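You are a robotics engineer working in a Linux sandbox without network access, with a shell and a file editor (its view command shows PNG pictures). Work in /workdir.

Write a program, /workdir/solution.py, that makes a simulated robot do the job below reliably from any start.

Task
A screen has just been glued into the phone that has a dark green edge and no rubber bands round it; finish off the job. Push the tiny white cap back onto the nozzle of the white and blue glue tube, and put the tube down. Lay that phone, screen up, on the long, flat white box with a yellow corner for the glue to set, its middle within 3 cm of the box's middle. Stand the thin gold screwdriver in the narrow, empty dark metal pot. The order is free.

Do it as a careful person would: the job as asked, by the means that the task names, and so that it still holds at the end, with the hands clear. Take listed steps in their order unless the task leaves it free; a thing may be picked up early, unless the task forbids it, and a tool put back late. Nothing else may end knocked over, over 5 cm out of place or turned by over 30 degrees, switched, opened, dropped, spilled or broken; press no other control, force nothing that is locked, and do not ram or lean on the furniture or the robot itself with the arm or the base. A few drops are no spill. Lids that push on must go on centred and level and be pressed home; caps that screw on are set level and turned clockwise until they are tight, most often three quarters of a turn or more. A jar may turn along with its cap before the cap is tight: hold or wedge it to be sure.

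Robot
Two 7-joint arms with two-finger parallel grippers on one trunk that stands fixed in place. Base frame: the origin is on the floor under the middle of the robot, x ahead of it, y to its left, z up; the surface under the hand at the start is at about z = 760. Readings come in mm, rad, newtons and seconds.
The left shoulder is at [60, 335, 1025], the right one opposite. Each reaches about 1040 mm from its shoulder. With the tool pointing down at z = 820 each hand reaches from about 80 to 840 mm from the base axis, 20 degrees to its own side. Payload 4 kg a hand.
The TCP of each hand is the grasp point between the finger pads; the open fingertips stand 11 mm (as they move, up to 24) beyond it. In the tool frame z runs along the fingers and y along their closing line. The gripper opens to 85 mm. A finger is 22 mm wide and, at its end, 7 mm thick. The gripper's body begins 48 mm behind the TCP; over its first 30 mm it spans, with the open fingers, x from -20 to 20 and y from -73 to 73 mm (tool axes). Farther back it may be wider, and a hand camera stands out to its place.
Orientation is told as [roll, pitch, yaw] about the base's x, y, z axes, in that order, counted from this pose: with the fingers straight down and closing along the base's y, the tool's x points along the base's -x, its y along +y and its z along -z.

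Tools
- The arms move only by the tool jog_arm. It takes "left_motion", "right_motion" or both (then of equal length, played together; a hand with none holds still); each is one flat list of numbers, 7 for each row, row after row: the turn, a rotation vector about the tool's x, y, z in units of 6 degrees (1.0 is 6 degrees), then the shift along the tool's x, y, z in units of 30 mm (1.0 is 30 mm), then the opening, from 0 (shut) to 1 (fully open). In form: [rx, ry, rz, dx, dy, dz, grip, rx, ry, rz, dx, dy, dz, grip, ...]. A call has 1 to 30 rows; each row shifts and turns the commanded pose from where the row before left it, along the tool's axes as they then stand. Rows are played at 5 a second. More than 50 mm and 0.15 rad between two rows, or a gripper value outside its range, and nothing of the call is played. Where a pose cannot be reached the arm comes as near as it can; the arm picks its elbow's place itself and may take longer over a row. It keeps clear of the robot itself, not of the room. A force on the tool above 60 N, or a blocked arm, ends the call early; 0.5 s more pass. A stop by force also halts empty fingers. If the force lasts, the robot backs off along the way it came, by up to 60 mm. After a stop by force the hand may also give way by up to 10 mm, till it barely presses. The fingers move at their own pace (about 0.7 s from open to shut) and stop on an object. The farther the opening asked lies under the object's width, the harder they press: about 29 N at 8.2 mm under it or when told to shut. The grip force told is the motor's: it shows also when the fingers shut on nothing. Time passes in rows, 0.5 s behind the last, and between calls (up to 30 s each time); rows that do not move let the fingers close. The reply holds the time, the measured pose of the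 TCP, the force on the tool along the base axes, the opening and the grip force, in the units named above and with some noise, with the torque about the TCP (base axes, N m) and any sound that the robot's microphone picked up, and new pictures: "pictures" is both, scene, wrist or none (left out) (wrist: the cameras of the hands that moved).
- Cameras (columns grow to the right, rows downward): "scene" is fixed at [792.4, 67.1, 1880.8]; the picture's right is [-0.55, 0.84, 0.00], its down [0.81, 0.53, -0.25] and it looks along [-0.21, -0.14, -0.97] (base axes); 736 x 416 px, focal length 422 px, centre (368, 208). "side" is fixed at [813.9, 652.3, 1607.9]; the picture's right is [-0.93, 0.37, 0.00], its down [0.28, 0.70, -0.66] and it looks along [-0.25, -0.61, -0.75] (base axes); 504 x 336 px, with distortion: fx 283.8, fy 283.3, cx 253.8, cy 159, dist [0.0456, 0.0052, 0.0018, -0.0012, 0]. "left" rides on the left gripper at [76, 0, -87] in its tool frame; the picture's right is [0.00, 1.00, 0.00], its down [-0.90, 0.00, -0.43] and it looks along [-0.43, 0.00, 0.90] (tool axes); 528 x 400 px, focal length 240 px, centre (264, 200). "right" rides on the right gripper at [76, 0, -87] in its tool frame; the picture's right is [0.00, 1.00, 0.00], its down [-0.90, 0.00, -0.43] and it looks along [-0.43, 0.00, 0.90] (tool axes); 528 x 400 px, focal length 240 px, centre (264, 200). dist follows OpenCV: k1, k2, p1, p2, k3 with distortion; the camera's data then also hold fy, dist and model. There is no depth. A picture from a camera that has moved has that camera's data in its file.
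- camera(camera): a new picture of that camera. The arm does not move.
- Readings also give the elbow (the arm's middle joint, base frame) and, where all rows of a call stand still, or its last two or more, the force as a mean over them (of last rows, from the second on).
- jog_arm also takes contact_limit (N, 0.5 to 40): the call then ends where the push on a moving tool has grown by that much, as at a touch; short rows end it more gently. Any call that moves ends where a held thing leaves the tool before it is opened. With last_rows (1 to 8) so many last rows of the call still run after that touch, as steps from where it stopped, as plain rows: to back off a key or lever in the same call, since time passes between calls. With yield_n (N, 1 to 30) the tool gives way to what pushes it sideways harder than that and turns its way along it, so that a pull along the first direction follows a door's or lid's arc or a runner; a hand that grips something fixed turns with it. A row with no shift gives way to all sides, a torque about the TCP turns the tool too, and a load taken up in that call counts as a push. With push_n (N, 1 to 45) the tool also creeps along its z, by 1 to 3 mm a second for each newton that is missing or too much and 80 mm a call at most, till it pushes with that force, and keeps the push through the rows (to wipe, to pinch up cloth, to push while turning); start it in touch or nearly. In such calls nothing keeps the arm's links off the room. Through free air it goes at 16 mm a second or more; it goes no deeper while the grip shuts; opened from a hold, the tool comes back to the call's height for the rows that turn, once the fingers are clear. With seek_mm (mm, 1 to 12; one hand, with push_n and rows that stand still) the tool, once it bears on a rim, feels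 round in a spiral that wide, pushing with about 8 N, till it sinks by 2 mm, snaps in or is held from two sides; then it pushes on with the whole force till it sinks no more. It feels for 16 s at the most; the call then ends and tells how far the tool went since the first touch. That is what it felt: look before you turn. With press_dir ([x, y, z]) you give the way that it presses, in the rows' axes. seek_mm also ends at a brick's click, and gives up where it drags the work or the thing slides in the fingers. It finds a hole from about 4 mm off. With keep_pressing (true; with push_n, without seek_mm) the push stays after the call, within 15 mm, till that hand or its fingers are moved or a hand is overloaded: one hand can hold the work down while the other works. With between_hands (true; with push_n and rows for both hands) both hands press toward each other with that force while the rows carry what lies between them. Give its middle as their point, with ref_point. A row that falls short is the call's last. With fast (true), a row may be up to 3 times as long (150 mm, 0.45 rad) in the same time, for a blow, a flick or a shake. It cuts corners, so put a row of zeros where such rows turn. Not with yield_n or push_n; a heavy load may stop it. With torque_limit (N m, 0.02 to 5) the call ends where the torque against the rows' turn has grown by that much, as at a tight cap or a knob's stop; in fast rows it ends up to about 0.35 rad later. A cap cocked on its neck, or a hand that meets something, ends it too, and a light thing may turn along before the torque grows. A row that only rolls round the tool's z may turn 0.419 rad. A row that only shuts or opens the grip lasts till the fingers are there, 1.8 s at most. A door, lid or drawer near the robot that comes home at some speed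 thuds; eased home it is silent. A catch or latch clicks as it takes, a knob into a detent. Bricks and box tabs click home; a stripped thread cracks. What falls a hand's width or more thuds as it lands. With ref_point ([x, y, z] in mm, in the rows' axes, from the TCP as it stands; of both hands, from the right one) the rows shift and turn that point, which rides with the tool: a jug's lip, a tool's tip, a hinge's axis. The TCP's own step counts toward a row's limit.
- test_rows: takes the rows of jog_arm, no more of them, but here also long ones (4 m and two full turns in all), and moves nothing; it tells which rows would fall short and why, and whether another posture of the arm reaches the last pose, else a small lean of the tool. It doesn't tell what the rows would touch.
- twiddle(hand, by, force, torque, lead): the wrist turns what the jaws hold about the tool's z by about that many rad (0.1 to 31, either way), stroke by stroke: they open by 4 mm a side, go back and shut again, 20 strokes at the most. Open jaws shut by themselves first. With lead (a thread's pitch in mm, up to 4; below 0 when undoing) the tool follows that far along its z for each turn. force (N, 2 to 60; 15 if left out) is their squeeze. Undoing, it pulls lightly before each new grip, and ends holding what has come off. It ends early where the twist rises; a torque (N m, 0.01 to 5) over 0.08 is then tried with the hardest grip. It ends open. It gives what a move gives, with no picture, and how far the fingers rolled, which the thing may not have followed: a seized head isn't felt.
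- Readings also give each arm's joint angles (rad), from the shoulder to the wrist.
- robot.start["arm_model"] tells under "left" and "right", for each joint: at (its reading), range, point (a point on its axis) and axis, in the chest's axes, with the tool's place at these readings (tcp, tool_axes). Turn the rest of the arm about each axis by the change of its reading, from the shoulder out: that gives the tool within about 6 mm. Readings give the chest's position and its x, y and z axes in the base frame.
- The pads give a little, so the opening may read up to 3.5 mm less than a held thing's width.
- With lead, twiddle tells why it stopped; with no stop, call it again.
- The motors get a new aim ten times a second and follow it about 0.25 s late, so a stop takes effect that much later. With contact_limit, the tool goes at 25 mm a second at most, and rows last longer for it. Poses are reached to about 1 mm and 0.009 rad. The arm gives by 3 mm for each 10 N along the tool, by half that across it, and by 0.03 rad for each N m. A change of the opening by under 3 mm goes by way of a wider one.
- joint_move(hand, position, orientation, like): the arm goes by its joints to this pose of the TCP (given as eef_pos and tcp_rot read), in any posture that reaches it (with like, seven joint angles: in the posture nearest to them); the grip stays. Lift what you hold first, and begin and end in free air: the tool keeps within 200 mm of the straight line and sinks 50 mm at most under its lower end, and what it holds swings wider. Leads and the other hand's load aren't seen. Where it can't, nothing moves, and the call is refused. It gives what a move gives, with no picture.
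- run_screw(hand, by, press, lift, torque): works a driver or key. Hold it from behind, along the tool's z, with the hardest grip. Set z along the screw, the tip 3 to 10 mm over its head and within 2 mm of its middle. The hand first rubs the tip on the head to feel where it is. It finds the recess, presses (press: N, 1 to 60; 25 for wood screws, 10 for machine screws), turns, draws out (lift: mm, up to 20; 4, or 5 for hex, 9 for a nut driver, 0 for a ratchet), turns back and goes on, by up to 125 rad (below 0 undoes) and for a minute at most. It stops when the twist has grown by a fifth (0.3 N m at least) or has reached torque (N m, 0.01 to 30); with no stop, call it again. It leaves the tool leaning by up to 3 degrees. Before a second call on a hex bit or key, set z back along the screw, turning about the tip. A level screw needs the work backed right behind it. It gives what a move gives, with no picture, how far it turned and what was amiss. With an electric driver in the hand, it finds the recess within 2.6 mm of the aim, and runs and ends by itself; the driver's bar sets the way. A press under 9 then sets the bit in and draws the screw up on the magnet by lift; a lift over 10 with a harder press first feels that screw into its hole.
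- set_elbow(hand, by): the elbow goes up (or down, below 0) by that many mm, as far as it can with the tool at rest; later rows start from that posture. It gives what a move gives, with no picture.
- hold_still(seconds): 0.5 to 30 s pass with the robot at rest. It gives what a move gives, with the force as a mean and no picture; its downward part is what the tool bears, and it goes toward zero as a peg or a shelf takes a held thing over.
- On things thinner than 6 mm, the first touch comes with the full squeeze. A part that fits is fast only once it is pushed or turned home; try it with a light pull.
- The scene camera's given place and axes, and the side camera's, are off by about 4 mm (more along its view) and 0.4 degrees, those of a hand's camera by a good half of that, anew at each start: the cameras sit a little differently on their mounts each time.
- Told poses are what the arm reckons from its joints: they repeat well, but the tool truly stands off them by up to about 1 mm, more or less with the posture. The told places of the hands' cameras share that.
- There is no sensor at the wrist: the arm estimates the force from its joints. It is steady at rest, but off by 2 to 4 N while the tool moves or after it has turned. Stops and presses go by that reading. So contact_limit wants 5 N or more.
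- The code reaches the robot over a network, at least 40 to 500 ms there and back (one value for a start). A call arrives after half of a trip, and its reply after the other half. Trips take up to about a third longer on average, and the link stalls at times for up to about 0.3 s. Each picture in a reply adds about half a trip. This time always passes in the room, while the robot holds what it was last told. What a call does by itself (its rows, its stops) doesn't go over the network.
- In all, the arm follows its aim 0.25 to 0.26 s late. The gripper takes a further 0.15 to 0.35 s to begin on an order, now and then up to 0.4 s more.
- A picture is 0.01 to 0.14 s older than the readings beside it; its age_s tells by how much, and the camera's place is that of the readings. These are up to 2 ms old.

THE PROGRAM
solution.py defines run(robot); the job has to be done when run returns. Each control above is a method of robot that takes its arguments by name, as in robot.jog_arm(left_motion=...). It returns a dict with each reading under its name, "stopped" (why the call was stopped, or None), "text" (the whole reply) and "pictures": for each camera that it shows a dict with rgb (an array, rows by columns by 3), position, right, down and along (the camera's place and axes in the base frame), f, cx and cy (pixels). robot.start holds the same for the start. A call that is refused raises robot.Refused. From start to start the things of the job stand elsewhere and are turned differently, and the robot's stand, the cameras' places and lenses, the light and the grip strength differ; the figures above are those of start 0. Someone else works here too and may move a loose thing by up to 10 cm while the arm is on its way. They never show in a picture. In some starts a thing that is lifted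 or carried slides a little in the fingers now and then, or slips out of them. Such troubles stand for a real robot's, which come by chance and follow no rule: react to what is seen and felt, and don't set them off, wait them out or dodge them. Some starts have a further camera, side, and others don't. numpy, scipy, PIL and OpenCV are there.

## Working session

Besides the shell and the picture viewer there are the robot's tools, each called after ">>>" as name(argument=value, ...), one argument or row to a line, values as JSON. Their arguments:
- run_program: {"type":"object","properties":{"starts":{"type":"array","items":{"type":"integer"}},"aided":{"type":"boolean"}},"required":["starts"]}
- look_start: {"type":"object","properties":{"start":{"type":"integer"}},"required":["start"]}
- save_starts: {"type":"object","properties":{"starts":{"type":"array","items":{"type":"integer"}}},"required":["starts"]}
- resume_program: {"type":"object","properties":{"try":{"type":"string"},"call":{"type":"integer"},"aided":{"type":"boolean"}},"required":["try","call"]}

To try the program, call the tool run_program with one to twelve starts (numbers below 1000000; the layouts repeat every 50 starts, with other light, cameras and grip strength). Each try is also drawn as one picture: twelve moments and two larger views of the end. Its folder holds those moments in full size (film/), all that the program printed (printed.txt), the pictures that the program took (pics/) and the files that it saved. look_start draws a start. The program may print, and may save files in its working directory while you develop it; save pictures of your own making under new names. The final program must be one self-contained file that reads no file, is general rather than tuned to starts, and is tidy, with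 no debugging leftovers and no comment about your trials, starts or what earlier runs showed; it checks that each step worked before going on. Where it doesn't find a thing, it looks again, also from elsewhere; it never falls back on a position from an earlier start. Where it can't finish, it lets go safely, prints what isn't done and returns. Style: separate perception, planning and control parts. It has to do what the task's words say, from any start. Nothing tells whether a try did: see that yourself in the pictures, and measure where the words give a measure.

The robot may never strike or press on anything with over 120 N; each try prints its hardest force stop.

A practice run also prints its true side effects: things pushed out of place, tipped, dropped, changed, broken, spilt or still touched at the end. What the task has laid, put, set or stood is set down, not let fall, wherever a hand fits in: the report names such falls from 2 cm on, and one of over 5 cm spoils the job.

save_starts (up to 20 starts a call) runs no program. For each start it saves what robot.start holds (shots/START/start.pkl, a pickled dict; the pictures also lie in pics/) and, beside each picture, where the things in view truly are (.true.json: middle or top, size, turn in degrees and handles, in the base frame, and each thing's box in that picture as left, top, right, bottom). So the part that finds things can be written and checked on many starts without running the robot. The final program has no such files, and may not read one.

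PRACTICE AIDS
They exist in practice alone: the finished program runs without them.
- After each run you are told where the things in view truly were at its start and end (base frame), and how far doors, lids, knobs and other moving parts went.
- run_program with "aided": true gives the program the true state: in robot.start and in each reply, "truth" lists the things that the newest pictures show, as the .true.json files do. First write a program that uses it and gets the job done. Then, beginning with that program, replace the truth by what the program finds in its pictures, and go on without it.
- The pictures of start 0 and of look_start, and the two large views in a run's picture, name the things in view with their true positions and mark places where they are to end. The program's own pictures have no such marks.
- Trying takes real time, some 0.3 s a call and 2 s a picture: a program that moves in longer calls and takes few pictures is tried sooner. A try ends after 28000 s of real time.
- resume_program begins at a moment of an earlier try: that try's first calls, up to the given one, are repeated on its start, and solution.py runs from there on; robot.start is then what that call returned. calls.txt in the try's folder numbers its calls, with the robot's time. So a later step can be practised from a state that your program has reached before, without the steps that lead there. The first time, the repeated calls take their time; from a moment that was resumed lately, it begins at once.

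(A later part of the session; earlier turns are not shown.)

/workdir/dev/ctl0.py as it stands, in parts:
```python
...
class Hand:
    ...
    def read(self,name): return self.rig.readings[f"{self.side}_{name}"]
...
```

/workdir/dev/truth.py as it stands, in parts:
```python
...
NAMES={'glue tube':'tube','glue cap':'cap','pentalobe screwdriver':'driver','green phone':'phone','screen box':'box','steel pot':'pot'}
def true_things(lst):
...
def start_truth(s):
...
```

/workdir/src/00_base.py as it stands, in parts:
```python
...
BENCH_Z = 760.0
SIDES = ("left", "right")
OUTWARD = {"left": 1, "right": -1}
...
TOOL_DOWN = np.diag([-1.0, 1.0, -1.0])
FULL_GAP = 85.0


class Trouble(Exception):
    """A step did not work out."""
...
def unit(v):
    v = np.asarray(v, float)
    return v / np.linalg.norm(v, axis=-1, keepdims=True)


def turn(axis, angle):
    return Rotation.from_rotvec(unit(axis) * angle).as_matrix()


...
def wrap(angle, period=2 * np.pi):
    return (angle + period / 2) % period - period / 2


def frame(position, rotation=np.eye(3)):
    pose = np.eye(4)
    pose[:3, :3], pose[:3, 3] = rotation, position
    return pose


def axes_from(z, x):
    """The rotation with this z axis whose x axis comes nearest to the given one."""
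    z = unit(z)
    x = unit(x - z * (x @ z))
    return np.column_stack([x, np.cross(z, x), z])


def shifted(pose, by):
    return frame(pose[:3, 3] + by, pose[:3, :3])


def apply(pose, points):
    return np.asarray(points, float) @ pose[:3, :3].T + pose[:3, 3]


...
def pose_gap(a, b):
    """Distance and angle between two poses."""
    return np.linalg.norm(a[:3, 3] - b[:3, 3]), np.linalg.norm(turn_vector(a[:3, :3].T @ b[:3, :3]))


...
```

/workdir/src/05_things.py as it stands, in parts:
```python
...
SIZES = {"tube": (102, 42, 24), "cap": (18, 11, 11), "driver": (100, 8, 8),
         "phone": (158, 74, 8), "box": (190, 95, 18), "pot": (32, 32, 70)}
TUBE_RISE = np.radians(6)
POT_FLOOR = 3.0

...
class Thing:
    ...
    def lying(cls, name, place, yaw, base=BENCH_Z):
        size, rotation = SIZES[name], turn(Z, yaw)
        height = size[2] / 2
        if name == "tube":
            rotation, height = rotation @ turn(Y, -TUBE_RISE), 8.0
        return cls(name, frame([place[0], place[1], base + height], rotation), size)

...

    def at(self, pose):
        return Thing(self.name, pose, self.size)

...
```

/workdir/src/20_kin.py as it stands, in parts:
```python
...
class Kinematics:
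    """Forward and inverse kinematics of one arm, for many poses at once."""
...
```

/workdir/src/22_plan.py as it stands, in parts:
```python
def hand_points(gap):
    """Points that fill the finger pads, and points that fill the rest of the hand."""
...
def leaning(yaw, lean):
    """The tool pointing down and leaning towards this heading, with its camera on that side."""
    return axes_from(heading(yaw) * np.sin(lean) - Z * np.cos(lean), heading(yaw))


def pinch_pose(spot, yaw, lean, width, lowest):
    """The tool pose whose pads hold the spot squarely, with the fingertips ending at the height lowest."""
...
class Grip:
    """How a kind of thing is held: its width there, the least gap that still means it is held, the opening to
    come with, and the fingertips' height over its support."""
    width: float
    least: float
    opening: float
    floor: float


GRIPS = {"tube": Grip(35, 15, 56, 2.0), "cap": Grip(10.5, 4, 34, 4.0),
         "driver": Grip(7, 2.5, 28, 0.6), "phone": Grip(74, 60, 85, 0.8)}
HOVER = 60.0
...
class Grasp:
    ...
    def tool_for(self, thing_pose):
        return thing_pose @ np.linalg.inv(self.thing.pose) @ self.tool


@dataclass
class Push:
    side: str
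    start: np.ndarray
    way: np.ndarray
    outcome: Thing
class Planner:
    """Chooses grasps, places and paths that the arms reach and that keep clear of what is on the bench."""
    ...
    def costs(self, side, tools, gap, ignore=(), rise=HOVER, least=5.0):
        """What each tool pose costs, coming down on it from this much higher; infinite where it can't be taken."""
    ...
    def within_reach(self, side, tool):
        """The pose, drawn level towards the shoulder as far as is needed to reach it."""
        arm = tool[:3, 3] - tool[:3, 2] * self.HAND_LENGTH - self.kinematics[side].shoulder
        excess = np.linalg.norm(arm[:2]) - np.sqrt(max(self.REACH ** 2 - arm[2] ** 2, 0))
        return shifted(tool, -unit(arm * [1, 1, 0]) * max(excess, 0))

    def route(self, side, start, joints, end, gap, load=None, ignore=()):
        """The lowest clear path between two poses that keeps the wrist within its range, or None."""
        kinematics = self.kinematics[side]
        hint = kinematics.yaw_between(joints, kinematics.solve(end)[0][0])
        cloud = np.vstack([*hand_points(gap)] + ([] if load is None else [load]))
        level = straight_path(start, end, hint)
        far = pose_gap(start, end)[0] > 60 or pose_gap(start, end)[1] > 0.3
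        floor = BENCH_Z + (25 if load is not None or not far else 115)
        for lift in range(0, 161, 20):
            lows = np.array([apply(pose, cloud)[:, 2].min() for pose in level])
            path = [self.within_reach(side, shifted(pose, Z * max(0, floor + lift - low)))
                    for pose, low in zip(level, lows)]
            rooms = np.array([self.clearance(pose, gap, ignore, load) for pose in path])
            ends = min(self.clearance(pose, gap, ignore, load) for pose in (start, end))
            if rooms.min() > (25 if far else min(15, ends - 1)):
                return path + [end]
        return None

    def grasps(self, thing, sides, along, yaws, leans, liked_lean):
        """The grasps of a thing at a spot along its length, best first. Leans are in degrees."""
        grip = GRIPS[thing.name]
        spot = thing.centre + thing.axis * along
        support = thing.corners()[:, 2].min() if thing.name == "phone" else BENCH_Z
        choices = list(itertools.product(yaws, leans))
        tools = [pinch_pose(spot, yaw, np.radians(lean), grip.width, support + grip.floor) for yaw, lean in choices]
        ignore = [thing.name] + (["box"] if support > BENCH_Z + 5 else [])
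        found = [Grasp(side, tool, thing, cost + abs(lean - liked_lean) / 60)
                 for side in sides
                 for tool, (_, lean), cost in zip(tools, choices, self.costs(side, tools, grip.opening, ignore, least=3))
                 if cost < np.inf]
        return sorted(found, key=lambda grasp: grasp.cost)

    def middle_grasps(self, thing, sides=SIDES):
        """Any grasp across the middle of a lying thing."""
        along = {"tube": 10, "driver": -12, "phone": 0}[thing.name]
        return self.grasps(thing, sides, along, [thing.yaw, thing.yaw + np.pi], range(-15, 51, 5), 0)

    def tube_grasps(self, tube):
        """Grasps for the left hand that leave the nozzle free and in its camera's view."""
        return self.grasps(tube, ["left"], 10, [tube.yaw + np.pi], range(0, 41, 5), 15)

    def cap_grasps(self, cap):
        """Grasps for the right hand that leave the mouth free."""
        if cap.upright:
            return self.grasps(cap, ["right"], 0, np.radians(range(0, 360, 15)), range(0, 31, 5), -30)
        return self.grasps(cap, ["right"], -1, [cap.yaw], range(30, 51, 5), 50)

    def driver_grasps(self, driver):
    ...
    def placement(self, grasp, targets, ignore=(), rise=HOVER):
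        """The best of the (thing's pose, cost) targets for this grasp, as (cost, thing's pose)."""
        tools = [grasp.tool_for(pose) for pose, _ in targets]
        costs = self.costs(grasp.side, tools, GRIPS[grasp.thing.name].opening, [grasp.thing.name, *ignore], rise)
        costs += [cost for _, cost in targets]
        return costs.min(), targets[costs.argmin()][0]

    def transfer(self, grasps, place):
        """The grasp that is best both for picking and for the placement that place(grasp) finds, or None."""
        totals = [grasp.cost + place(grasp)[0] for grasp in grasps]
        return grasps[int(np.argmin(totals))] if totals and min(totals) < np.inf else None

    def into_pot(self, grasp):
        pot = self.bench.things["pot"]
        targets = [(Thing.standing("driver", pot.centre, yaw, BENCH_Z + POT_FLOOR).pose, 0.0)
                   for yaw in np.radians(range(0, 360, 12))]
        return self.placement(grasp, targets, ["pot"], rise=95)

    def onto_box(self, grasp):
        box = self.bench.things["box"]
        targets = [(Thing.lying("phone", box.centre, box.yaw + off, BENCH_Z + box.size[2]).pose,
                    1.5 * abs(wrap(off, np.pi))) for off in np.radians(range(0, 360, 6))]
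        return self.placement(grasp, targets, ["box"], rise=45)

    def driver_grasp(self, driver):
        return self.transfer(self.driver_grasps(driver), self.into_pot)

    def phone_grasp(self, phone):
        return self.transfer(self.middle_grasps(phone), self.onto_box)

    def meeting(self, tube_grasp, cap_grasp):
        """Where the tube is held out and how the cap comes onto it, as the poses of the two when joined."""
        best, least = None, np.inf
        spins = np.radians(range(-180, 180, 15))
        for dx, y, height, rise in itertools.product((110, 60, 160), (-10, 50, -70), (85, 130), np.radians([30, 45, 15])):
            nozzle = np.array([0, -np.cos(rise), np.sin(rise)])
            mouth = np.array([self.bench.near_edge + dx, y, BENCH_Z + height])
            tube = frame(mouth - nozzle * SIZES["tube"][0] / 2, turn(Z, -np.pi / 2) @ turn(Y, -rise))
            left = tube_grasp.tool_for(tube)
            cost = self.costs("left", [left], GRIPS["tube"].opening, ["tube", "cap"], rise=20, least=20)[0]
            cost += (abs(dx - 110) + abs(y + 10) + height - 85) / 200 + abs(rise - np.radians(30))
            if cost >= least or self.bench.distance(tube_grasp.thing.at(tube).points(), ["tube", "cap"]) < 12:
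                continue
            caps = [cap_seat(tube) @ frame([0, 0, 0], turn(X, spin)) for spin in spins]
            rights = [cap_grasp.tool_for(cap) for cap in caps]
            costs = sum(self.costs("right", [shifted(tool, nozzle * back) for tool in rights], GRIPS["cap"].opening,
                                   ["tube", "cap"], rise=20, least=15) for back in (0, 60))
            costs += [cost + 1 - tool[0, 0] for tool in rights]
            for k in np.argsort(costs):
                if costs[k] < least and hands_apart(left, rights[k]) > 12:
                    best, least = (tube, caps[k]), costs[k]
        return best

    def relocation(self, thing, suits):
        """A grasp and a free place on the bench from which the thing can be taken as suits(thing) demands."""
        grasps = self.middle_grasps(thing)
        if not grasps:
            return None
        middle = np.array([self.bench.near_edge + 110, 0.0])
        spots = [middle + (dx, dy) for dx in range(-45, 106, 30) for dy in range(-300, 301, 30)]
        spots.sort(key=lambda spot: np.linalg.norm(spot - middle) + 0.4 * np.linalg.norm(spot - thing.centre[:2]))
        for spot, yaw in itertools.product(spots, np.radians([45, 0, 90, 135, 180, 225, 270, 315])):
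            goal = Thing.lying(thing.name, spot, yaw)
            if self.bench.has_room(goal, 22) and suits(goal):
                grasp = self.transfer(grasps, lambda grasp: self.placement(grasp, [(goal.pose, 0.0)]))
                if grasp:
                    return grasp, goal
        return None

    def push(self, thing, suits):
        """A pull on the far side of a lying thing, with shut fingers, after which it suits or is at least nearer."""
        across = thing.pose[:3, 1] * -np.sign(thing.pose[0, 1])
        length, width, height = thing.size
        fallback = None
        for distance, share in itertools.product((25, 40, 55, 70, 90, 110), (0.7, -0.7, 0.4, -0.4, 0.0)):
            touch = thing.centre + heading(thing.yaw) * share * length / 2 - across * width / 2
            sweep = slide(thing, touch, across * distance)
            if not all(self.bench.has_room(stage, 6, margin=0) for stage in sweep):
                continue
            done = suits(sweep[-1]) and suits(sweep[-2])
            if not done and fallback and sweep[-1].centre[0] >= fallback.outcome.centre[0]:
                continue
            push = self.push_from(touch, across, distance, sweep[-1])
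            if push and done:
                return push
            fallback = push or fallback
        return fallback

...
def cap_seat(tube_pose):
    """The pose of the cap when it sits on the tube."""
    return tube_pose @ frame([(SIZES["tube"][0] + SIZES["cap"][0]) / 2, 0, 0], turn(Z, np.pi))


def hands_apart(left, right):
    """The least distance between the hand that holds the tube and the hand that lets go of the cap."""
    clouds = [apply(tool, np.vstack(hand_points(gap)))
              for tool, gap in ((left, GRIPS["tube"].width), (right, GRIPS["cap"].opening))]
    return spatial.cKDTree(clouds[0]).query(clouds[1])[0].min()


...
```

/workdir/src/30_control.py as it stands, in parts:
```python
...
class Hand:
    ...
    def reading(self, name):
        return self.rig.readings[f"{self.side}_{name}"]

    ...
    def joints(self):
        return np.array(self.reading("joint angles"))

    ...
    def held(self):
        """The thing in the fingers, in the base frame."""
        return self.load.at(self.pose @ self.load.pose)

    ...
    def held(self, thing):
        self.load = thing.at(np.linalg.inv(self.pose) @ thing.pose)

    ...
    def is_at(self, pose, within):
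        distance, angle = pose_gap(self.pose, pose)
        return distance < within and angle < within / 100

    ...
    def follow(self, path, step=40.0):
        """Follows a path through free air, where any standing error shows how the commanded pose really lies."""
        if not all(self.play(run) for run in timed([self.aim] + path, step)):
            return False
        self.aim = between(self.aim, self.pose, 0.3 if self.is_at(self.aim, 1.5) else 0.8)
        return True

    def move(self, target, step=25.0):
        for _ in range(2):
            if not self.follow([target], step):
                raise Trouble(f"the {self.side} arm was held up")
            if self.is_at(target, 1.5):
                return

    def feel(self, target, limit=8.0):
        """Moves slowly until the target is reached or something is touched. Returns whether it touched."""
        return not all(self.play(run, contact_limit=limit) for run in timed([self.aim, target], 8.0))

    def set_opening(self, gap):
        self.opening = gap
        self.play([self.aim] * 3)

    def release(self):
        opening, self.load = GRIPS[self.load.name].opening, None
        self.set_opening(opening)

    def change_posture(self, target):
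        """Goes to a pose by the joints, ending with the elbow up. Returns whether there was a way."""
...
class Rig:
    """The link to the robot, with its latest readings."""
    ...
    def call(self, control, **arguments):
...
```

```bash
cd /workdir && cat > src/18_bench.py <<'E'
@dataclass
class Bench:
    """What is known of the bench: the x of its near edge, the job's things and other things."""
    near_edge: float = 0.0
    things: dict = field(default_factory=dict)
    clutter: list = field(default_factory=list)
    capped: bool = False
    potted: bool = False
    DEPTH = 250.0

    def __getitem__(self, name):
        if name not in self.things:
            raise Trouble(f"the {name} was not found")
        return self.things[name]

    @property
    def missing(self):
        stowed = ["cap"] * self.capped + ["driver"] * self.potted
        return [name for name in SIZES if name not in self.things and name not in stowed]

    def distance(self, points, ignore=()):
        others = [thing for name, thing in self.things.items() if name not in ignore] + self.clutter
        if self.potted and "pot" in self.things:
            others.append(Thing("handle", shifted(self["pot"].pose, Z * 53), (48, 48, 36)))
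        return min([np.inf] + [thing.distance(points).min() for thing in others])

    def has_room(self, thing, space, margin=15.0):
        """Whether a thing would lie this far from all others and, with a margin, that far within the bench."""
        points = thing.points()
        depth = points[:, 0] - self.near_edge
        inside = depth.min() > 15 and (not margin or depth.max() < self.DEPTH - margin)
        return inside and self.distance(points, [thing.name]) > space


E
python3 - <<'E'
s=open('/workdir/src/22_plan.py').read()
s=s.replace('''        """Any grasp across the middle of a lying thing."""
        along = {"tube": 10, "driver": -12, "phone": 0}[thing.name]
        return self.grasps(thing, sides, along, [thing.yaw, thing.yaw + np.pi], range(-15, 51, 5), 0)

    def tube_grasps(self, tube):
        """Grasps for the left hand that leave the nozzle free and in its camera's view."""
        return self.grasps(tube, ["left"], 10, [tube.yaw + np.pi], range(0, 41, 5), 15)

    def cap_grasps(self, cap):
        """Grasps for the right hand that leave the mouth free."""
        if cap.upright:
            return self.grasps(cap, ["right"], 0, np.radians(range(0, 360, 15)), range(0, 31, 5), -30)
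        return self.grasps(cap, ["right"], -1, [cap.yaw], range(30, 51, 5), 50)
''','''        """Any grasp across the middle of a thing."""
        along = {"tube": 10, "driver": -12}.get(thing.name, 0)
        yaws = thing.yaw + np.radians(range(0, 360, 45 if thing.upright else 180))
        return self.grasps(thing, sides, along, yaws, range(-15, 51, 5), 0)

    def tube_grasp(self, tube):
        """A grasp for the left hand that leaves the nozzle free and in its camera's view, or None."""
        return next(iter(self.grasps(tube, ["left"], 10, [tube.yaw + np.pi], range(0, 41, 5), 15)), None)

    def cap_grasp(self, cap):
        """A grasp for the right hand that leaves the mouth free, or None."""
        if cap.upright:
            grasps = self.grasps(cap, ["right"], 0, np.radians(range(0, 360, 15)), range(0, 31, 5), -30)
        else:
            grasps = self.grasps(cap, ["right"], 0, [cap.yaw], range(30, 51, 5), 50)
        return next(iter(grasps), None)
''')
s=s.replace('''        pot = self.bench.things["pot"]''','''        pot = self.bench["pot"]''').replace('''self.bench.things["box"]''','''self.bench["box"]''')
s=s.replace('''        """Where the tube is held out and how the cap comes onto it, as the poses of the two when joined."""''','''        """Where the tube is held out and how the cap comes onto it, as the poses of the two when joined.

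        The left hand can wait there while the right hand takes the cap.
        """''')
s=s.replace('''itertools.product((110, 60, 160), (-10, 50, -70), (85, 130), np.radians([30, 45, 15])):''','''itertools.product((110, 60, 160), (-10, 50, -70, 120, -140, 190), (85, 130),
                                                     np.radians([30, 45, 15])):''')
s=s.replace('''            cost = self.costs("left", [left], GRIPS["tube"].opening, ["tube", "cap"], rise=20, least=20)[0]
            cost += (abs(dx - 110) + abs(y + 10) + height - 85) / 200 + abs(rise - np.radians(30))
            if cost >= least or self.bench.distance(tube_grasp.thing.at(tube).points(), ["tube", "cap"]) < 12:
                continue
''','''            cost = (abs(dx - 110) + abs(y + 10) + height - 85) / 200 + abs(rise - np.radians(30))
            if cost >= least or self.bench.distance(tube_grasp.thing.at(tube).points(), ["tube", "cap"]) < 12:
                continue
            if min(hands_apart(left, shifted(cap_grasp.tool, Z * up), mouth) for up in (0, HOVER)) < 40:
                continue
            cost += self.costs("left", [left], GRIPS["tube"].opening, ["tube", "cap"], rise=20, least=20)[0]
            if cost >= least:
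                continue
''')
s=s.replace('''                    best, least = (tube, caps[k]), costs[k]
        return best
''','''                    best, least = (tube, caps[k]), costs[k]
        if best is None:
            raise Trouble("there is no place for the two hands to meet")
        return best
''')
s=s.replace('''def hands_apart(left, right):
    """The least distance between the hand that holds the tube and the hand that lets go of the cap."""
    clouds = [apply(tool, np.vstack(hand_points(gap)))
              for tool, gap in ((left, GRIPS["tube"].width), (right, GRIPS["cap"].opening))]
    return spatial.cKDTree(clouds[0]).query(clouds[1])[0].min()''','''def hands_apart(left, right, *left_load):
    """The least distance between the hand that holds the tube and the hand that is open for the cap."""
    clouds = [apply(tool, np.vstack(hand_points(gap)))
              for tool, gap in ((left, GRIPS["tube"].width), (right, GRIPS["cap"].opening))]
    return spatial.cKDTree(np.vstack([clouds[0], *left_load])).query(clouds[1])[0].min()''')
i=s.index('    def relocation'); j=s.index('    def push(self')
s=s[:i]+'''    def free_places(self, thing, yaws, near):
        """The thing as it would rest on free places of the bench, those near this point first."""
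        spots = [(self.bench.near_edge + depth, y) for depth in range(65, 216, 30) for y in range(-420, 421, 30)]
        spots.sort(key=lambda spot: np.linalg.norm(spot - near[:2]))
        places = (thing.resting(spot, yaw) for spot, yaw in itertools.product(spots, yaws))
        return (place for place in places if self.bench.has_room(place, 22))

    def relocation(self, thing, suits):
        """A grasp and a free place on the bench from which the thing can be taken as suits(thing) demands."""
        grasps = self.middle_grasps(thing)
        near = 0.7 * np.array([self.bench.near_edge + 110, 0, BENCH_Z]) + 0.3 * thing.centre
        yaws = np.radians([0] if thing.upright else [45, 0, 90, 135, 180, 225, 270, 315])
        for goal in itertools.islice(self.free_places(thing, yaws, near), 200 if grasps else 0):
            if suits(goal):
                grasp = self.transfer(grasps, lambda grasp: self.placement(grasp, [(goal.pose, 0.0)]))
                if grasp:
                    return grasp, goal
        return None

    def near_home(self, grasp, home):
        """The best placement of a thing on, or just beside, the place where it used to rest."""
        targets = []
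        for dx, dy, off in itertools.product((0, -18, 18), (0, -18, 18), (0, -0.2, 0.2)):
            place = home.resting(home.centre + [dx, dy, 0], home.yaw + off)
            if self.bench.distance(place.points(), [home.name]) > 8:
                targets.append((place.pose, np.hypot(dx, dy) / 30 + 2 * abs(off)))
        return self.placement(grasp, targets) if targets else (np.inf, None)

    def anywhere(self, grasp, origin):
        """A pose in which a held thing can be put down: where it came from, or else on a free place nearby."""
        cost, pose = self.near_home(grasp, origin)
        places = self.free_places(origin, origin.yaw + np.radians([0, 45, -45, 90, -90]), grasp.thing.centre)
        while cost == np.inf:
            targets = [(place.pose, k / 20) for k, place in enumerate(itertools.islice(places, 20))]
            if not targets:
                return origin.pose
            cost, pose = self.placement(grasp, targets)
        return pose

'''+s[j:]
s=s.replace('''    """How a kind of thing is held: its width there, the least gap that still means it is held, the opening to
    come with, and the fingertips' height over its support."""
    width: float
    least: float
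''','''    """How a kind of thing is held: its width there, the range of gaps that mean it is held, the opening to come
    with, and the fingertips' height over its support."""
    width: float
    least: float
    most: float
''')
s=s.replace('''{"tube": Grip(35, 15, 56, 2.0), "cap": Grip(10.5, 4, 34, 4.0),
         "driver": Grip(7, 2.5, 28, 0.6), "phone": Grip(74, 60, 85, 0.8)}''','''{"tube": Grip(35, 15, 45, 56, 2.0), "cap": Grip(10.5, 4, 14, 34, 4.0),
         "driver": Grip(7, 2.5, 12, 28, 0.6), "phone": Grip(74, 60, 79, 85, 0.8)}''')
s=s.replace('''        tools = [pinch_pose(spot, yaw, np.radians(lean), grip.width, support + grip.floor) for yaw, lean in choices]''','''        lowest = support + (0.6 if thing.name == "cap" and not thing.upright else grip.floor)
        tools = [pinch_pose(spot, yaw, np.radians(lean), grip.width, lowest) for yaw, lean in choices]''')
open('/workdir/src/22_plan.py','w').write(s)
s=open('/workdir/src/05_things.py').read()
s=s.replace('''    def at(self, pose):''','''    def resting(self, place, yaw):
        """The same thing, the same way up, elsewhere on the bench."""
        return (Thing.standing if self.upright else Thing.lying)(self.name, place, yaw)

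    def at(self, pose):''')
s=s.replace('''        if name == "tube":
            rotation, height = rotation @ turn(Y, -TUBE_RISE), 8.0
''','''        if name in TAPERS:
            rise, height = TAPERS[name]
            rotation = rotation @ turn(Y, -rise)
''')
s=s.replace("TUBE_RISE = np.radians(6)\n","# A tapering thing lies with its x axis rising by this angle and its middle at this height.\nTAPERS = {\"tube\": (np.radians(6), 8.0), \"cap\": (np.radians(7), 4.7)}\n")
open('/workdir/src/05_things.py','w').write(s)
E
cat > src/40_job.py <<'E'
# ======================================================================================================
# The job
# ======================================================================================================

class Worker:
    """Looks, travels, picks and puts, and keeps the knowledge of the bench up to date while it does."""

    # Where a hand's camera is taken to look over the bench: y on its own side, and the tool's lean in degrees.
    VIEWPOINTS = ((130, 25.5), (265, 42), (400, 25.5))
    # Each new survey is made from somewhere else.
    SURVEY_SHIFTS = ((0, 0, 0), (45, -60, -45), (-10, 55, -25), (70, 20, -70))

    def __init__(self, robot):
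        self.rig = Rig(robot)
        self.hands = self.rig.hands
        self.bench = Bench()
        self.planner = Planner(self.rig.kinematics, self.bench)
        self.eyes = Eyes(self.bench)
        self.survey_shifts = itertools.cycle(self.SURVEY_SHIFTS)
        self.origins = {}

    def look(self, camera):
        hands = {side: (hand.pose, hand.gap) for side, hand in self.hands.items()}
        return self.eyes.view(camera, self.rig.picture(camera), hands)

    def survey(self):
        """Looks over the whole bench, again and again while something is missing."""
        for _ in range(3):
            shift, views = np.array(next(self.survey_shifts)), [self.look("scene")]
            self.eyes.find_near_edge(views)
            for side, hand in self.hands.items():
                for y, lean in self.VIEWPOINTS:
                    rotation = leaning(0, np.radians(lean))
                    camera = (shift + [self.bench.near_edge + 25, y, BENCH_Z + 345]) * [1, OUTWARD[side], 1]
                    self.travel(hand, frame(camera - rotation @ CAMERA_MOUNT, rotation))
                    views.append(self.look(side))
                self.park(hand)
            self.eyes.survey(views)
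            if not self.bench.missing:
                return

    def check(self, name, hand):
        """The thing as the hand's camera now sees it."""
        thing = self.eyes.find_again(self.bench[name], [self.look(hand.side)])
        if thing is None:
            raise Trouble(f"the {name} is not where it was")
        self.bench.things[name] = thing
        return thing

    def travel(self, hand, target, ignore=()):
        load = hand.load.points() if hand.load else None
        gap = hand.gap if hand.load else max(hand.gap, hand.opening)
        for _ in range(2):
            path = self.planner.route(hand.side, hand.aim, hand.joints, target, gap, load, ignore)
            if path is None:
                raise Trouble(f"the {hand.side} hand has no clear way")
            if hand.follow(path):
                return
            if self.rig.readings["stopped"]:
                break
            hand.follow([self.planner.overhead(hand.side, hand.aim)])
            hand.change_posture(self.planner.overhead(hand.side, target))
        raise Trouble(f"the {hand.side} arm was held up")

    def park(self, hand):
        target = self.planner.parking(hand.side)
        if not hand.is_at(target, 10):
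            self.travel(hand, target)
        if hand.opening < FULL_GAP:
            hand.set_opening(FULL_GAP)
        if abs(hand.joints[2]) > 0.6:
            hand.change_posture(target)

    def hand_for(self, side, opening):
        """The hand of this side, with the other one out of its way unless that is holding something."""
        for other in self.hands.values():
            if other.side != side and not other.load:
                self.park(other)
        self.hands[side].opening = opening
        return self.hands[side]

    def pick(self, grasp):
        name, grip = grasp.thing.name, GRIPS[grasp.thing.name]
        hand = self.hand_for(grasp.side, grip.opening)
        self.travel(hand, shifted(grasp.tool, Z * HOVER))
        hand.move(shifted(grasp.tool_for(self.check(name, hand).pose), Z * 25))
        thing = self.check(name, hand)
        tool = grasp.tool_for(thing.pose)
        hand.feel(tool)
        if not hand.is_at(tool, 4):
            raise Trouble(f"the fingers did not get down beside the {name}")
        hand.set_opening(0)
        if not grip.least < hand.gap < grip.most:
            hand.set_opening(grip.opening)
            raise Trouble(f"the fingers did not close on the {name}")
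        hand.load = grasp.load(thing, hand.pose)
        self.origins[name] = self.bench.things.pop(name)
        hand.move(shifted(hand.aim, Z * 35), step=12)
        return hand

    def put(self, hand, pose, ignore=()):
        self.travel(hand, shifted(hand.grasp.tool_for(pose), Z * 28), ignore)
        self.lower(hand, pose)

    def lower(self, hand, pose):
        """Feels down until the held thing rests in this pose, lets go of it and rises."""
        thing, tool = hand.held.at(pose), hand.grasp.tool_for(pose)
        hand.feel(shifted(tool, -Z * 1.5), limit=7)
        if not hand.is_at(tool, 18):
            raise Trouble(f"something is in the way of the {thing.name}")
        hand.release()
        self.bench.things[thing.name] = thing
        hand.move(shifted(hand.aim, Z * HOVER))

    def grasp_for(self, name, plan):
        """What plan(thing) finds, once the thing has been moved or drawn to where it finds something."""
        for _ in range(4):
            grasp = plan(self.bench[name])
            if grasp:
                return grasp
            relocation = self.planner.relocation(self.bench[name], plan)
            if relocation:
                self.put(self.pick(relocation[0]), relocation[1].pose)
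            else:
                self.draw_near(name, plan if name == "phone" else self.planner.middle_grasps)
        raise Trouble(f"the {name} could not be brought within reach")

    def draw_near(self, name, suits):
        push = self.planner.push(self.bench[name], suits)
        if push is None:
            raise Trouble(f"the {name} is out of reach")
        hand = self.hand_for(push.side, 0)
        self.travel(hand, shifted(push.start, Z * 25))
        hand.feel(push.start)
        if not hand.is_at(push.start, 4):
            raise Trouble(f"the fingers did not get down behind the {name}")
        hand.feel(shifted(push.start, push.way), limit=20)
        hand.move(shifted(hand.aim, -unit(push.way) * 4))
        hand.move(shifted(hand.aim, Z * HOVER))
        self.park(hand)
        self.survey()

    def recover(self, trouble):
        """Sets down whatever is held, away from where something has fallen, and parks both hands."""
        for _ in range(4):
            if isinstance(trouble, Slip):
                self.bench.clutter.append(Thing("fallen", frame([*trouble.thing.centre[:2], BENCH_Z]), (180, 180, 24)))
            try:
                for hand in sorted(self.hands.values(), key=lambda hand: (bool(hand.load), hand.side == "left")):
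                    if hand.load:
                        self.put(hand, self.planner.anywhere(hand.grasp, self.origins[hand.load.name]))
                    self.park(hand)
                return
            except Trouble as next_trouble:
                trouble = next_trouble
                for hand in self.hands.values():
                    hand.follow([self.planner.within_reach(hand.side, shifted(hand.aim, Z * 20))])


class Job(Worker):
    """The steps of the job, each with the test that tells whether it is done."""

    TRIES = 6
    # Where the cap is tried, across the nozzle, when it does not go on at once.
    CAP_SEARCH = ((0, 0), (0, 0), (0, 4.5), (0, -4.5), (4.5, 0), (-4.5, 0))

    def __init__(self, robot):
        super().__init__(robot)
        self.tube_home = None

    def cap_tube(self):
        planner, left, right = self.planner, self.hands["left"], self.hands["right"]
        self.tube_home = self.tube_home or self.bench["tube"]
        self.grasp_for("cap", planner.cap_grasp)
        self.pick(self.grasp_for("tube", planner.tube_grasp))
        cap_grasp = planner.cap_grasp(self.bench["cap"])
        tube, cap = planner.meeting(left.grasp, cap_grasp)
        self.travel(left, left.grasp.tool_for(tube))
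        self.pick(cap_grasp)
        self.travel(right, shifted(right.grasp.tool_for(cap), tube[:3, 0] * 60))
        try:
            self.join(left, right)
        finally:
            right.follow([shifted(right.aim, tube[:3, 0] * 45)], step=15)
        self.bench.capped = self.eyes.cap_is_on(left.held, [self.look("left")])
        self.park(right)
        self.put(left, planner.anywhere(left.grasp, self.tube_home))

    def join(self, left, right):
        """Pushes the cap onto the nozzle and lets go of it once it holds."""
        for offset in self.CAP_SEARCH:
            right.move(self.planner.cap_tool(left.held, right.grasp, 32))
            left.held, right.held = self.eyes.find_pair(left.held, right.held, [self.look(side) for side in SIDES])
            rest, axis = left.pose, left.held.axis
            start = self.planner.cap_tool(left.held, right.grasp, 17, offset)
            right.move(start)
            self.rig.sounds.clear()
            if right.feel(shifted(start, -axis * 58), limit=17) and self.holds(left, right, axis):
                right.release()
                return
            right.move(shifted(start, axis * 15), step=10)
            left.move(rest)
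        raise Trouble("the cap would not snap onto the nozzle")

    def holds(self, left, right, axis):
        """Whether the tube comes along with a light pull on the cap."""
        left_before, right_before = left.pose, right.aim
        right.feel(shifted(right_before, axis * 5), limit=20)
        came = (left.pose - left_before)[:3, 3] @ axis
        right.feel(right_before, limit=20)
        return "pop" not in self.rig.sounds and came > (1.0 if "snap" in self.rig.sounds else 3.0)

    def stand_driver(self):
        hand = self.pick(self.grasp_for("driver", self.planner.driver_grasp))
        cost, pose = self.planner.into_pot(hand.grasp)
        if cost == np.inf:
            raise Trouble("the pot is out of reach")
        self.travel(hand, shifted(hand.grasp.tool_for(pose), Z * 95))
        for height in (80, None):
            pose[:2, 3] = self.check("pot", hand).centre[:2]
            hand.held = self.eyes.find_held(hand.held, hand.pose, [self.look(hand.side)])
            if height:
                hand.move(shifted(hand.grasp.tool_for(pose), Z * height))
        tool = hand.grasp.tool_for(pose)
        hand.move(shifted(tool, Z * 80))
        hand.feel(shifted(tool, -Z * 4), limit=6)
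        if not hand.is_at(tool, 15):
            raise Trouble("the screwdriver did not go down into the pot")
        self.check("pot", hand)
        hand.release()
        hand.move(shifted(hand.aim, Z * 25 - hand.aim[:3, 2] * 35), step=12)
        self.bench.potted = self.eyes.driver_is_in(self.bench["pot"], [self.look(hand.side)])
        hand.move(shifted(hand.aim, Z * 40))

    def lay_phone(self):
        hand = self.pick(self.grasp_for("phone", self.planner.phone_grasp))
        cost, pose = self.planner.onto_box(hand.grasp)
        if cost == np.inf:
            raise Trouble("the box is out of reach")
        self.travel(hand, shifted(hand.grasp.tool_for(pose), Z * 28), ["box"])
        hand.move(shifted(hand.grasp.tool_for(pose), Z * 12))
        hand.held = self.eyes.find_held(hand.held, hand.pose, [self.look(hand.side)])
        pose[:2, 3] = self.check("box", hand).centre[:2]
        self.lower(hand, pose)

    def return_tube(self):
        def place(grasp):
            return self.planner.near_home(grasp, self.tube_home)

        hand = self.pick(self.grasp_for("tube", lambda tube: self.planner.transfer(self.planner.middle_grasps(tube), place)))
        self.put(hand, self.planner.anywhere(hand.grasp, self.tube_home))

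    def phone_is_on_box(self):
        phone, box = (self.bench.things.get(name) for name in ("phone", "box"))
        return bool(phone and box) and np.linalg.norm(phone.centre - box.centre - Z * 13) < 22

    def tube_is_home(self):
        tube, home = self.bench.things.get("tube"), self.tube_home
        return not (tube and home) or (np.linalg.norm(tube.centre - home.centre) < 38 and tube.axis @ home.axis > 0.93)

    def run(self):
        steps = {"the cap is not on the tube": (lambda: self.bench.capped, self.cap_tube),
                 "the screwdriver is not in the pot": (lambda: self.bench.potted, self.stand_driver),
                 "the phone is not on the box": (self.phone_is_on_box, self.lay_phone),
                 "the tube is not back in its place": (self.tube_is_home, self.return_tube)}
        tries = dict.fromkeys(steps, 0)
        for hand in self.hands.values():
            if not hand.change_posture(self.planner.parking(hand.side)):
                self.park(hand)
        for _ in range(self.TRIES * len(steps)):
            try:
                self.survey()
                pending = [fault for fault, (done, _) in steps.items() if not done() and tries[fault] < self.TRIES]
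                if not pending:
                    break
                for fault in sorted(pending, key=lambda fault: tries[fault] // 3):
                    tries[fault] += 1
                    steps[fault][1]()
                for hand in self.hands.values():
                    self.park(hand)
            except Trouble as trouble:
                print(f"Trying again: {trouble}.")
                self.recover(trouble)
        faults = [fault for fault, (done, _) in steps.items() if not done()]
        print("Not done: " + "; ".join(faults) + "." if faults else "The job is done.")


def run(robot):
    Job(robot).run()
E
python3 - <<'E'
s=open('/workdir/src/22_plan.py').read()
s=s.replace('''        return thing_pose @ np.linalg.inv(self.thing.pose) @ self.tool
''','''        return thing_pose @ np.linalg.inv(self.thing.pose) @ self.tool

    def load(self, thing, tool):
        """The thing in the tool frame after the fingers, really standing at tool, have centred and squared it."""
        pose = np.linalg.inv(self.tool) @ self.thing.pose
        pose[[0, 2], 3] = apply(np.linalg.inv(tool), thing.centre)[[0, 2]]
        return thing.at(pose)
''')
s=s.replace('''    def route(self, side''','''    def overhead(self, side, tool):
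        """The pose, raised well over everything on the bench."""
        return self.within_reach(side, shifted(tool, Z * max(0, BENCH_Z + 230 - tool[2, 3])))

    @staticmethod
    def parking(side):
        return frame([440, OUTWARD[side] * 430, BENCH_Z + 240], leaning(0, 0.2))

    def route(self, side''')
s=s.replace('''    def free_places(self''','''    @staticmethod
    def cap_tool(tube, cap_grasp, back, offset=(0, 0)):
        """The tool pose that holds the cap's mouth in line with the nozzle, this far before its seat."""
        cap = cap_grasp.thing
        rotation = axes_from(-tube.axis, cap.pose[:3, 1]) @ axes_from(X, Y).T
        centre = apply(tube.pose, [(tube.size[0] + cap.size[0]) / 2 + back, *offset])
        return cap_grasp.tool_for(frame(centre, rotation))

    def free_places(self''')
open('/workdir/src/22_plan.py','w').write(s)
s=open('/workdir/src/00_base.py').read()
s=s.replace("FULL_GAP = 85.0\n","FULL_GAP = 85.0\nCAMERA_MOUNT = np.array([76.0, 0.0, -87.0])\n")
open('/workdir/src/00_base.py','w').write(s)
E
cat > dev/log.py <<'E'


# ---- dev only: logging and picture saving
import os,sys,time,traceback
LOGF=None; TRUTH={}; STATE=dict(n=0,job=None,tag='')
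def log(*a):
    print(*a,file=LOGF,flush=True)
def true_of(name):
    return next((t for t in TRUTH.values() if NAMES.get(t['name'])==name),None)
_run=run
def run(robot):
    global LOGF
    LOGF=open('log.txt','w')
    for t in robot.start.get('truth',[]) or []: TRUTH[t['name']]=t
    job=Job(robot); STATE['job']=job; rig=job.rig; call=rig.call
    def logged(control,**a):
        r=call(control,**a)
        for t in r.get('truth',[]) or []: TRUTH[t['name']]=t
        if control!='camera':
            h=[s for s in SIDES if s+'_motion' in a or a.get('hand')==s]
            extra=[l[:150] for l in r['text'].split('\n') if not l.startswith(('left_','right_','chest','time_s','left joints','right joints'))]
            if not h: log(f"  {r['time_s']:.0f} {control}",*extra)
            for s in h:
                H=job.hands[s]; inh=''
                for G in job.hands.values():
                    t=G.load and true_of(G.load.name)
                    if t and t in (r.get('truth') or []): inh+=f" [{G.load.name} {(apply(np.linalg.inv(G.pose),t['centre'])-G.load.centre).round(0)} y{t['yaw']} t{t['tilt']}]"
                log(f"  {r['time_s']:.0f} {s[0]} {control[:4]} {H.pose[:3,3].round(1)} gap {H.gap} F {H.reading('wrist_force')} q {H.joints.round(1)}",inh,*extra)
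        return r
    rig.call=logged
    pic=rig.picture
    def picture(c):
        p0=pic(c); p=dict(p0); p['truth']=dict(TRUTH); p['hands']={s:(h.pose,h.gap,h.load and (h.load.name,h.load.pose)) for s,h in job.hands.items()}
        p['rgb']=cv2.imencode('.png',p['rgb'])[1]; p['camera']=c; p['near_edge']=job.bench.near_edge
        p['bench']={n:t.pose for n,t in job.bench.things.items()}
        st=[f for f in traceback.extract_stack() if f.name not in('picture','look','<listcomp>','g','<genexpr>')]
        fr=sys._getframe(2); tag=st[-1].name+(fr.f_locals.get('name','') if st[-1].name=='check' else '')
        pickle.dump(p,open(f"{STATE['n']:03d}_{tag}_{c}.pkl",'wb')); log('   pic',STATE['n'],tag,c); STATE['n']+=1
        return p0
    rig.picture=picture
    for nm in ('pick','put','draw_near','recover','cap_tube','stand_driver','lay_phone','return_tube','survey','holds'):
        def wrapf(nm=nm,f=getattr(job,nm)):
            def g(*a,**k):
                d=''
                if nm=='pick': d=f"{a[0].thing.name} {a[0].side} lean {np.degrees(np.arccos(-a[0].tool[2,2])):.0f}"
                if nm=='recover': d=str(a[0])
                if nm=='holds': l0=a[0].pose
                log(nm.upper(),d); r=f(*a,**k)
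                if nm=='holds': log('HOLDS',r,rig.sounds)
                return r
            return g
        setattr(job,nm,wrapf())
    if 'hook' in globals(): hook(job)
    job.run()
E
cat > dev/stub.py <<'E'
class Eyes:
    def __init__(self,bench): self.bench=bench
    def view(self,camera,picture,hands): return picture
    def find_near_edge(self,views):
        if not self.bench.near_edge: self.bench.near_edge=round((true_of('tube')['centre'][0]-650)/50)*50+527
    def now(self): return true_things(TRUTH.values())
    def survey(self,views):
        th,cl=self.now(); b=self.bench; b.clutter=cl
        b.capped=b.capped or ('cap' in th and np.linalg.norm(th['cap'].centre-cap_seat(th['tube'].pose)[:3,3])<6)
        b.potted=th['driver'].centre[2]>800
        if b.capped: th.pop('cap',None)
        if b.potted: th.pop('driver')
        b.things=th
    def find_again(self,thing,views):
        t=self.now()[0][thing.name]
        if thing.name=='phone' and t.axis@thing.axis<0: t=t.at(t.pose@frame([0,0,0],turn(Z,np.pi)))
        if t.upright or thing.name=='pot': t=thing.at(frame(t.centre,thing.pose[:3,:3]))
        if np.linalg.norm(t.centre-thing.centre)>12 or t.axis@thing.axis<0.95:
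            log('MOVED',thing.name,thing.centre.round(),t.centre); return None
        return t
    def find_held(self,thing,tool,views): return thing
    def find_pair(self,tube,cap,views): return tube,cap
    def cap_is_on(self,tube,views): return True
    def driver_is_in(self,pot,views): return True


E
cat > dev/aided.sh <<'E'
cat src/00_base.py src/05_things.py src/18_bench.py dev/truth.py dev/stub.py src/20_kin.py src/22_plan.py src/30_control.py src/40_job.py dev/log.py $1 > solution.py
E
sh dev/aided.sh; python3 -c "import solution"; python3 - <<'E'
import sys; sys.path.insert(0,'/workdir')
from solution import *
import time
def desc(g): return None if g is None else f"{g.side[0]}{np.degrees(np.arcsin(-g.tool[2,0]))*-1:.0f}/{g.cost:.1f}"
for s in range(35):
    st=pickle.load(open(f'/workdir/shots/{s}/start.pkl','rb')); chest=frame(st['chest position'],np.array(st['chest axes']).T)
    lst,o=start_truth(s); th,cl=true_things(lst); t0=time.time()
    P=Planner({h:Kinematics(st['arm_model'][h],chest) for h in SIDES},Bench(527+o[0],th,cl))
    tg,cg=P.tube_grasp(th['tube']),P.cap_grasp(th['cap'])
    out=[s,'tube',desc(tg),'cap',desc(cg)]
    try:
        t,c=P.meeting(tg,cg); r=cg.tool_for(c); out+=[t[:3,3].round(),r[:3,0].round(1)]
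        assert pose_gap(P.cap_tool(th['tube'].at(t),Grasp('right',r,th['cap'].at(c),0),0),r)[0]<0.01
    except Trouble as e: out+=[e]
    g=P.driver_grasp(th['driver']); out+=['drv',desc(g)]
    if g is None:
        r=P.relocation(th['driver'],P.driver_grasp)
        if r: out+=['reloc',desc(r[0]),r[1].centre[:2].round(),round(np.degrees(r[1].yaw))]
        else:
            p=P.push(th['driver'],P.middle_grasps); out+=['PUSH',p and (p.side,p.way.round())]
    del th['driver']; P.bench.potted=True
    g=P.phone_grasp(th['phone']); out+=['ph',desc(g)]
    if g is None:
        r=P.relocation(th['phone'],P.phone_grasp)
        if r: out+=['reloc',desc(r[0]),r[1].centre[:2].round(),round(np.degrees(r[1].yaw))]
        else:
          p=P.push(th['phone'],P.phone_grasp); out+=['PUSH',p and (p.side[0],p.way[0].round().item(),p.outcome.centre[:2].round(),round(np.degrees(p.outcome.yaw)))]
          if p: g=P.phone_grasp(p.outcome); out+=[desc(g)]
    if g: out+=['off',round(np.degrees(wrap(th['phone'].at(P.onto_box(g)[1]).yaw-th['box'].yaw,np.pi)))]
    print(*out,f'{time.time()-t0:.0f}s',flush=True)
E
```

```text
0 tube l15/0.1 cap r0/0.5 [637.  34. 820.] [1. 0. 0.] drv None reloc l0/0.0 [622.  60.] 90 ph l10/0.2 off 0 4s
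1 tube l15/0.2 cap r0/0.5 [637.  34. 820.] [1. 0. 0.] drv l30/0.1 ph l45/1.3 off -12 1s
2 tube l30/0.5 cap r0/0.5 [687.  94. 820.] [ 0.3 -0.5 -0.8] drv r30/0.0 ph None PUSH ('l', -52.0, array([816., 155.]), -75) l45/0.8 off 0 6s
3 tube l20/0.3 cap r0/0.5 [687.  34. 820.] [1. 0. 0.] drv r30/0.0 ph l15/0.2 off 0 3s
4 tube l15/0.7 cap r0/0.5 [687.  34. 820.] [1. 0. 0.] drv l30/0.0 ph l30/0.6 off 0 2s
5 tube l20/0.7 cap r0/0.5 [687.  34. 820.] [1. 0. 0.] drv None reloc r0/0.3 [702. -30.] 0 ph None PUSH ('l', -52.0, array([813., -53.]), -75) l45/1.2 off 0 3s
6 tube l20/0.4 cap r0/0.5 [637.  34. 820.] [1. 0. 0.] drv r30/0.0 ph l45/1.0 off 0 2s
7 tube l15/0.2 cap r0/0.5 [637.  34. 820.] [1. 0. 0.] drv None reloc r-5/0.5 [622. -30.] 45 ph l45/0.9 off 6 2s
8 tube l15/0.1 cap r0/0.5 [637.  34. 820.] [1. 0. 0.] drv r30/0.1 ph l0/0.1 off 0 5s
9 tube l20/0.3 cap r0/0.5 [687.  34. 820.] [1. 0. 0.] drv None reloc r20/0.8 [642.   0.] -45 ph l35/0.6 off 12 22s
10 tube l20/0.4 cap r0/0.5 [637.  34. 820.] [1. 0. 0.] drv r30/0.2 ph l35/1.0 off 0 2s
11 tube l20/0.3 cap r0/0.5 [687.  34. 820.] [1. 0. 0.] drv None reloc r50/1.5 [ 642. -210.] -90 ph l0/0.0 off 0 12s
12 tube l20/1.1 cap r0/0.5 [637.  34. 820.] [1. 0. 0.] drv None reloc l0/0.0 [622.  30.] 90 ph l15/0.4 off 0 4s
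13 tube l20/0.3 cap r0/0.5 [687.  34. 820.] [1. 0. 0.] drv None reloc l-15/0.2 [702.   0.] 90 ph l20/0.3 off 0 3s
14 tube l25/0.6 cap r0/0.5 [637.  34. 820.] [ 0.5 -0.4 -0.8] drv None reloc l0/0.0 [672.  30.] 45 ph None PUSH ('l', -37.0, array([777., -46.]), -81) l45/0.8 off 0 6s
15 tube l30/0.5 cap r0/0.5 [687.  26. 809.] [ 0.3 -0.7 -0.7] drv r30/0.0 ph None PUSH ('r', -52.0, array([843., -82.]), -75) None 5s
16 tube l20/1.5 cap r5/1.4 [687.  34. 820.] [ 1.  -0.1  0. ] drv r30/0.9 ph l25/0.4 off -24 4s
17 tube l20/0.3 cap r5/0.6 [687.  34. 820.] [ 1.  -0.1  0. ] drv r30/0.1 ph l35/0.9 off 0 2s
18 tube l20/0.3 cap r0/0.5 [687.  34. 820.] [1. 0. 0.] drv l30/0.0 ph l0/0.0 off 0 5s
19 tube l15/1.1 cap r0/0.5 [687.  34. 820.] [1. 0. 0.] drv None reloc r15/0.7 [642.   0.] 90 ph l25/0.4 off 0 3s
20 tube l15/0.2 cap r0/0.5 [637.  34. 820.] [1. 0. 0.] drv r30/0.0 ph l10/0.2 off 0 4s
21 tube l35/1.3 cap r0/0.5 [687.  26. 809.] [ 0.  -0.7 -0.7] drv None reloc r5/0.3 [722. -30.] 45 ph None PUSH ('l', -67.0, array([837., -61.]), -69) l50/1.1 off 0 8s
22 tube l15/0.1 cap r0/0.5 [687.  34. 820.] [1. 0. 0.] drv r30/0.4 ph l30/0.7 off 0 2s
23 tube l30/0.5 cap r0/0.5 [687.  26. 809.] [ 0.3 -0.7 -0.7] drv None reloc r30/0.5 [ 692. -210.] 90 ph None PUSH ('l', -52.0, array([824.,  24.]), -75) l50/0.9 off 0 42s
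24 tube l20/0.5 cap r0/0.5 [687.  34. 820.] [1. 0. 0.] drv r20/1.3 ph None PUSH ('l', -37.0, array([802.,   7.]), -81) l50/1.0 off 0 3s
25 tube l15/0.2 cap r0/0.5 [637.  34. 820.] [1. 0. 0.] drv l30/0.0 ph l-15/0.3 off 0 3s
26 tube l20/1.6 cap r0/0.5 [637.  34. 820.] [1. 0. 0.] drv l30/0.0 ph l0/0.1 off 0 5s
27 tube l30/0.5 cap r0/0.5 [687.  26. 809.] [ 0.3 -0.7 -0.7] drv r30/0.1 ph None PUSH ('l', -67.0, array([845.,  69.]), -69) l40/1.0 off 18 7s
28 tube l15/1.5 cap r0/0.5 [637.  34. 820.] [1. 0. 0.] drv r30/0.8 ph l0/0.0 off 0 6s
29 tube l15/0.1 cap r0/0.5 [637.  34. 820.] [1. 0. 0.] drv None reloc l0/0.0 [622.  60.] 45 ph l25/0.6 off 0 3s
30 tube l20/0.2 cap r5/0.6 [687.  34. 820.] [ 1.  -0.1  0. ] drv l30/0.0 ph None PUSH ('l', -37.0, array([783.,  67.]), -81) l40/0.7 off 18 4s
31 tube l20/0.3 cap r0/0.5 [687.  34. 820.] [ 1. -0. -0.] drv None reloc r-5/0.6 [672. -30.] 45 ph None PUSH ('l', -52.0, array([805.,  91.]), -75) l35/0.7 off 0 6s
32 tube l15/0.1 cap r0/0.5 [687.  94. 820.] [ 1. -0. -0.] drv l30/0.0 ph l15/0.2 off 0 4s
33 tube l15/0.1 cap r0/0.5 [687.  34. 820.] [1. 0. 0.] drv None reloc l30/0.7 [702.  60.] 90 ph None PUSH ('l', -37.0, array([778., 123.]), -81) l30/0.5 off 0 11s
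34 tube l30/0.5 cap r0/0.5 [687.  94. 820.] [ 0.3 -0.5 -0.8] drv None reloc r25/0.4 [ 692. -210.] 90 ph l5/0.1 off 0 14s
```

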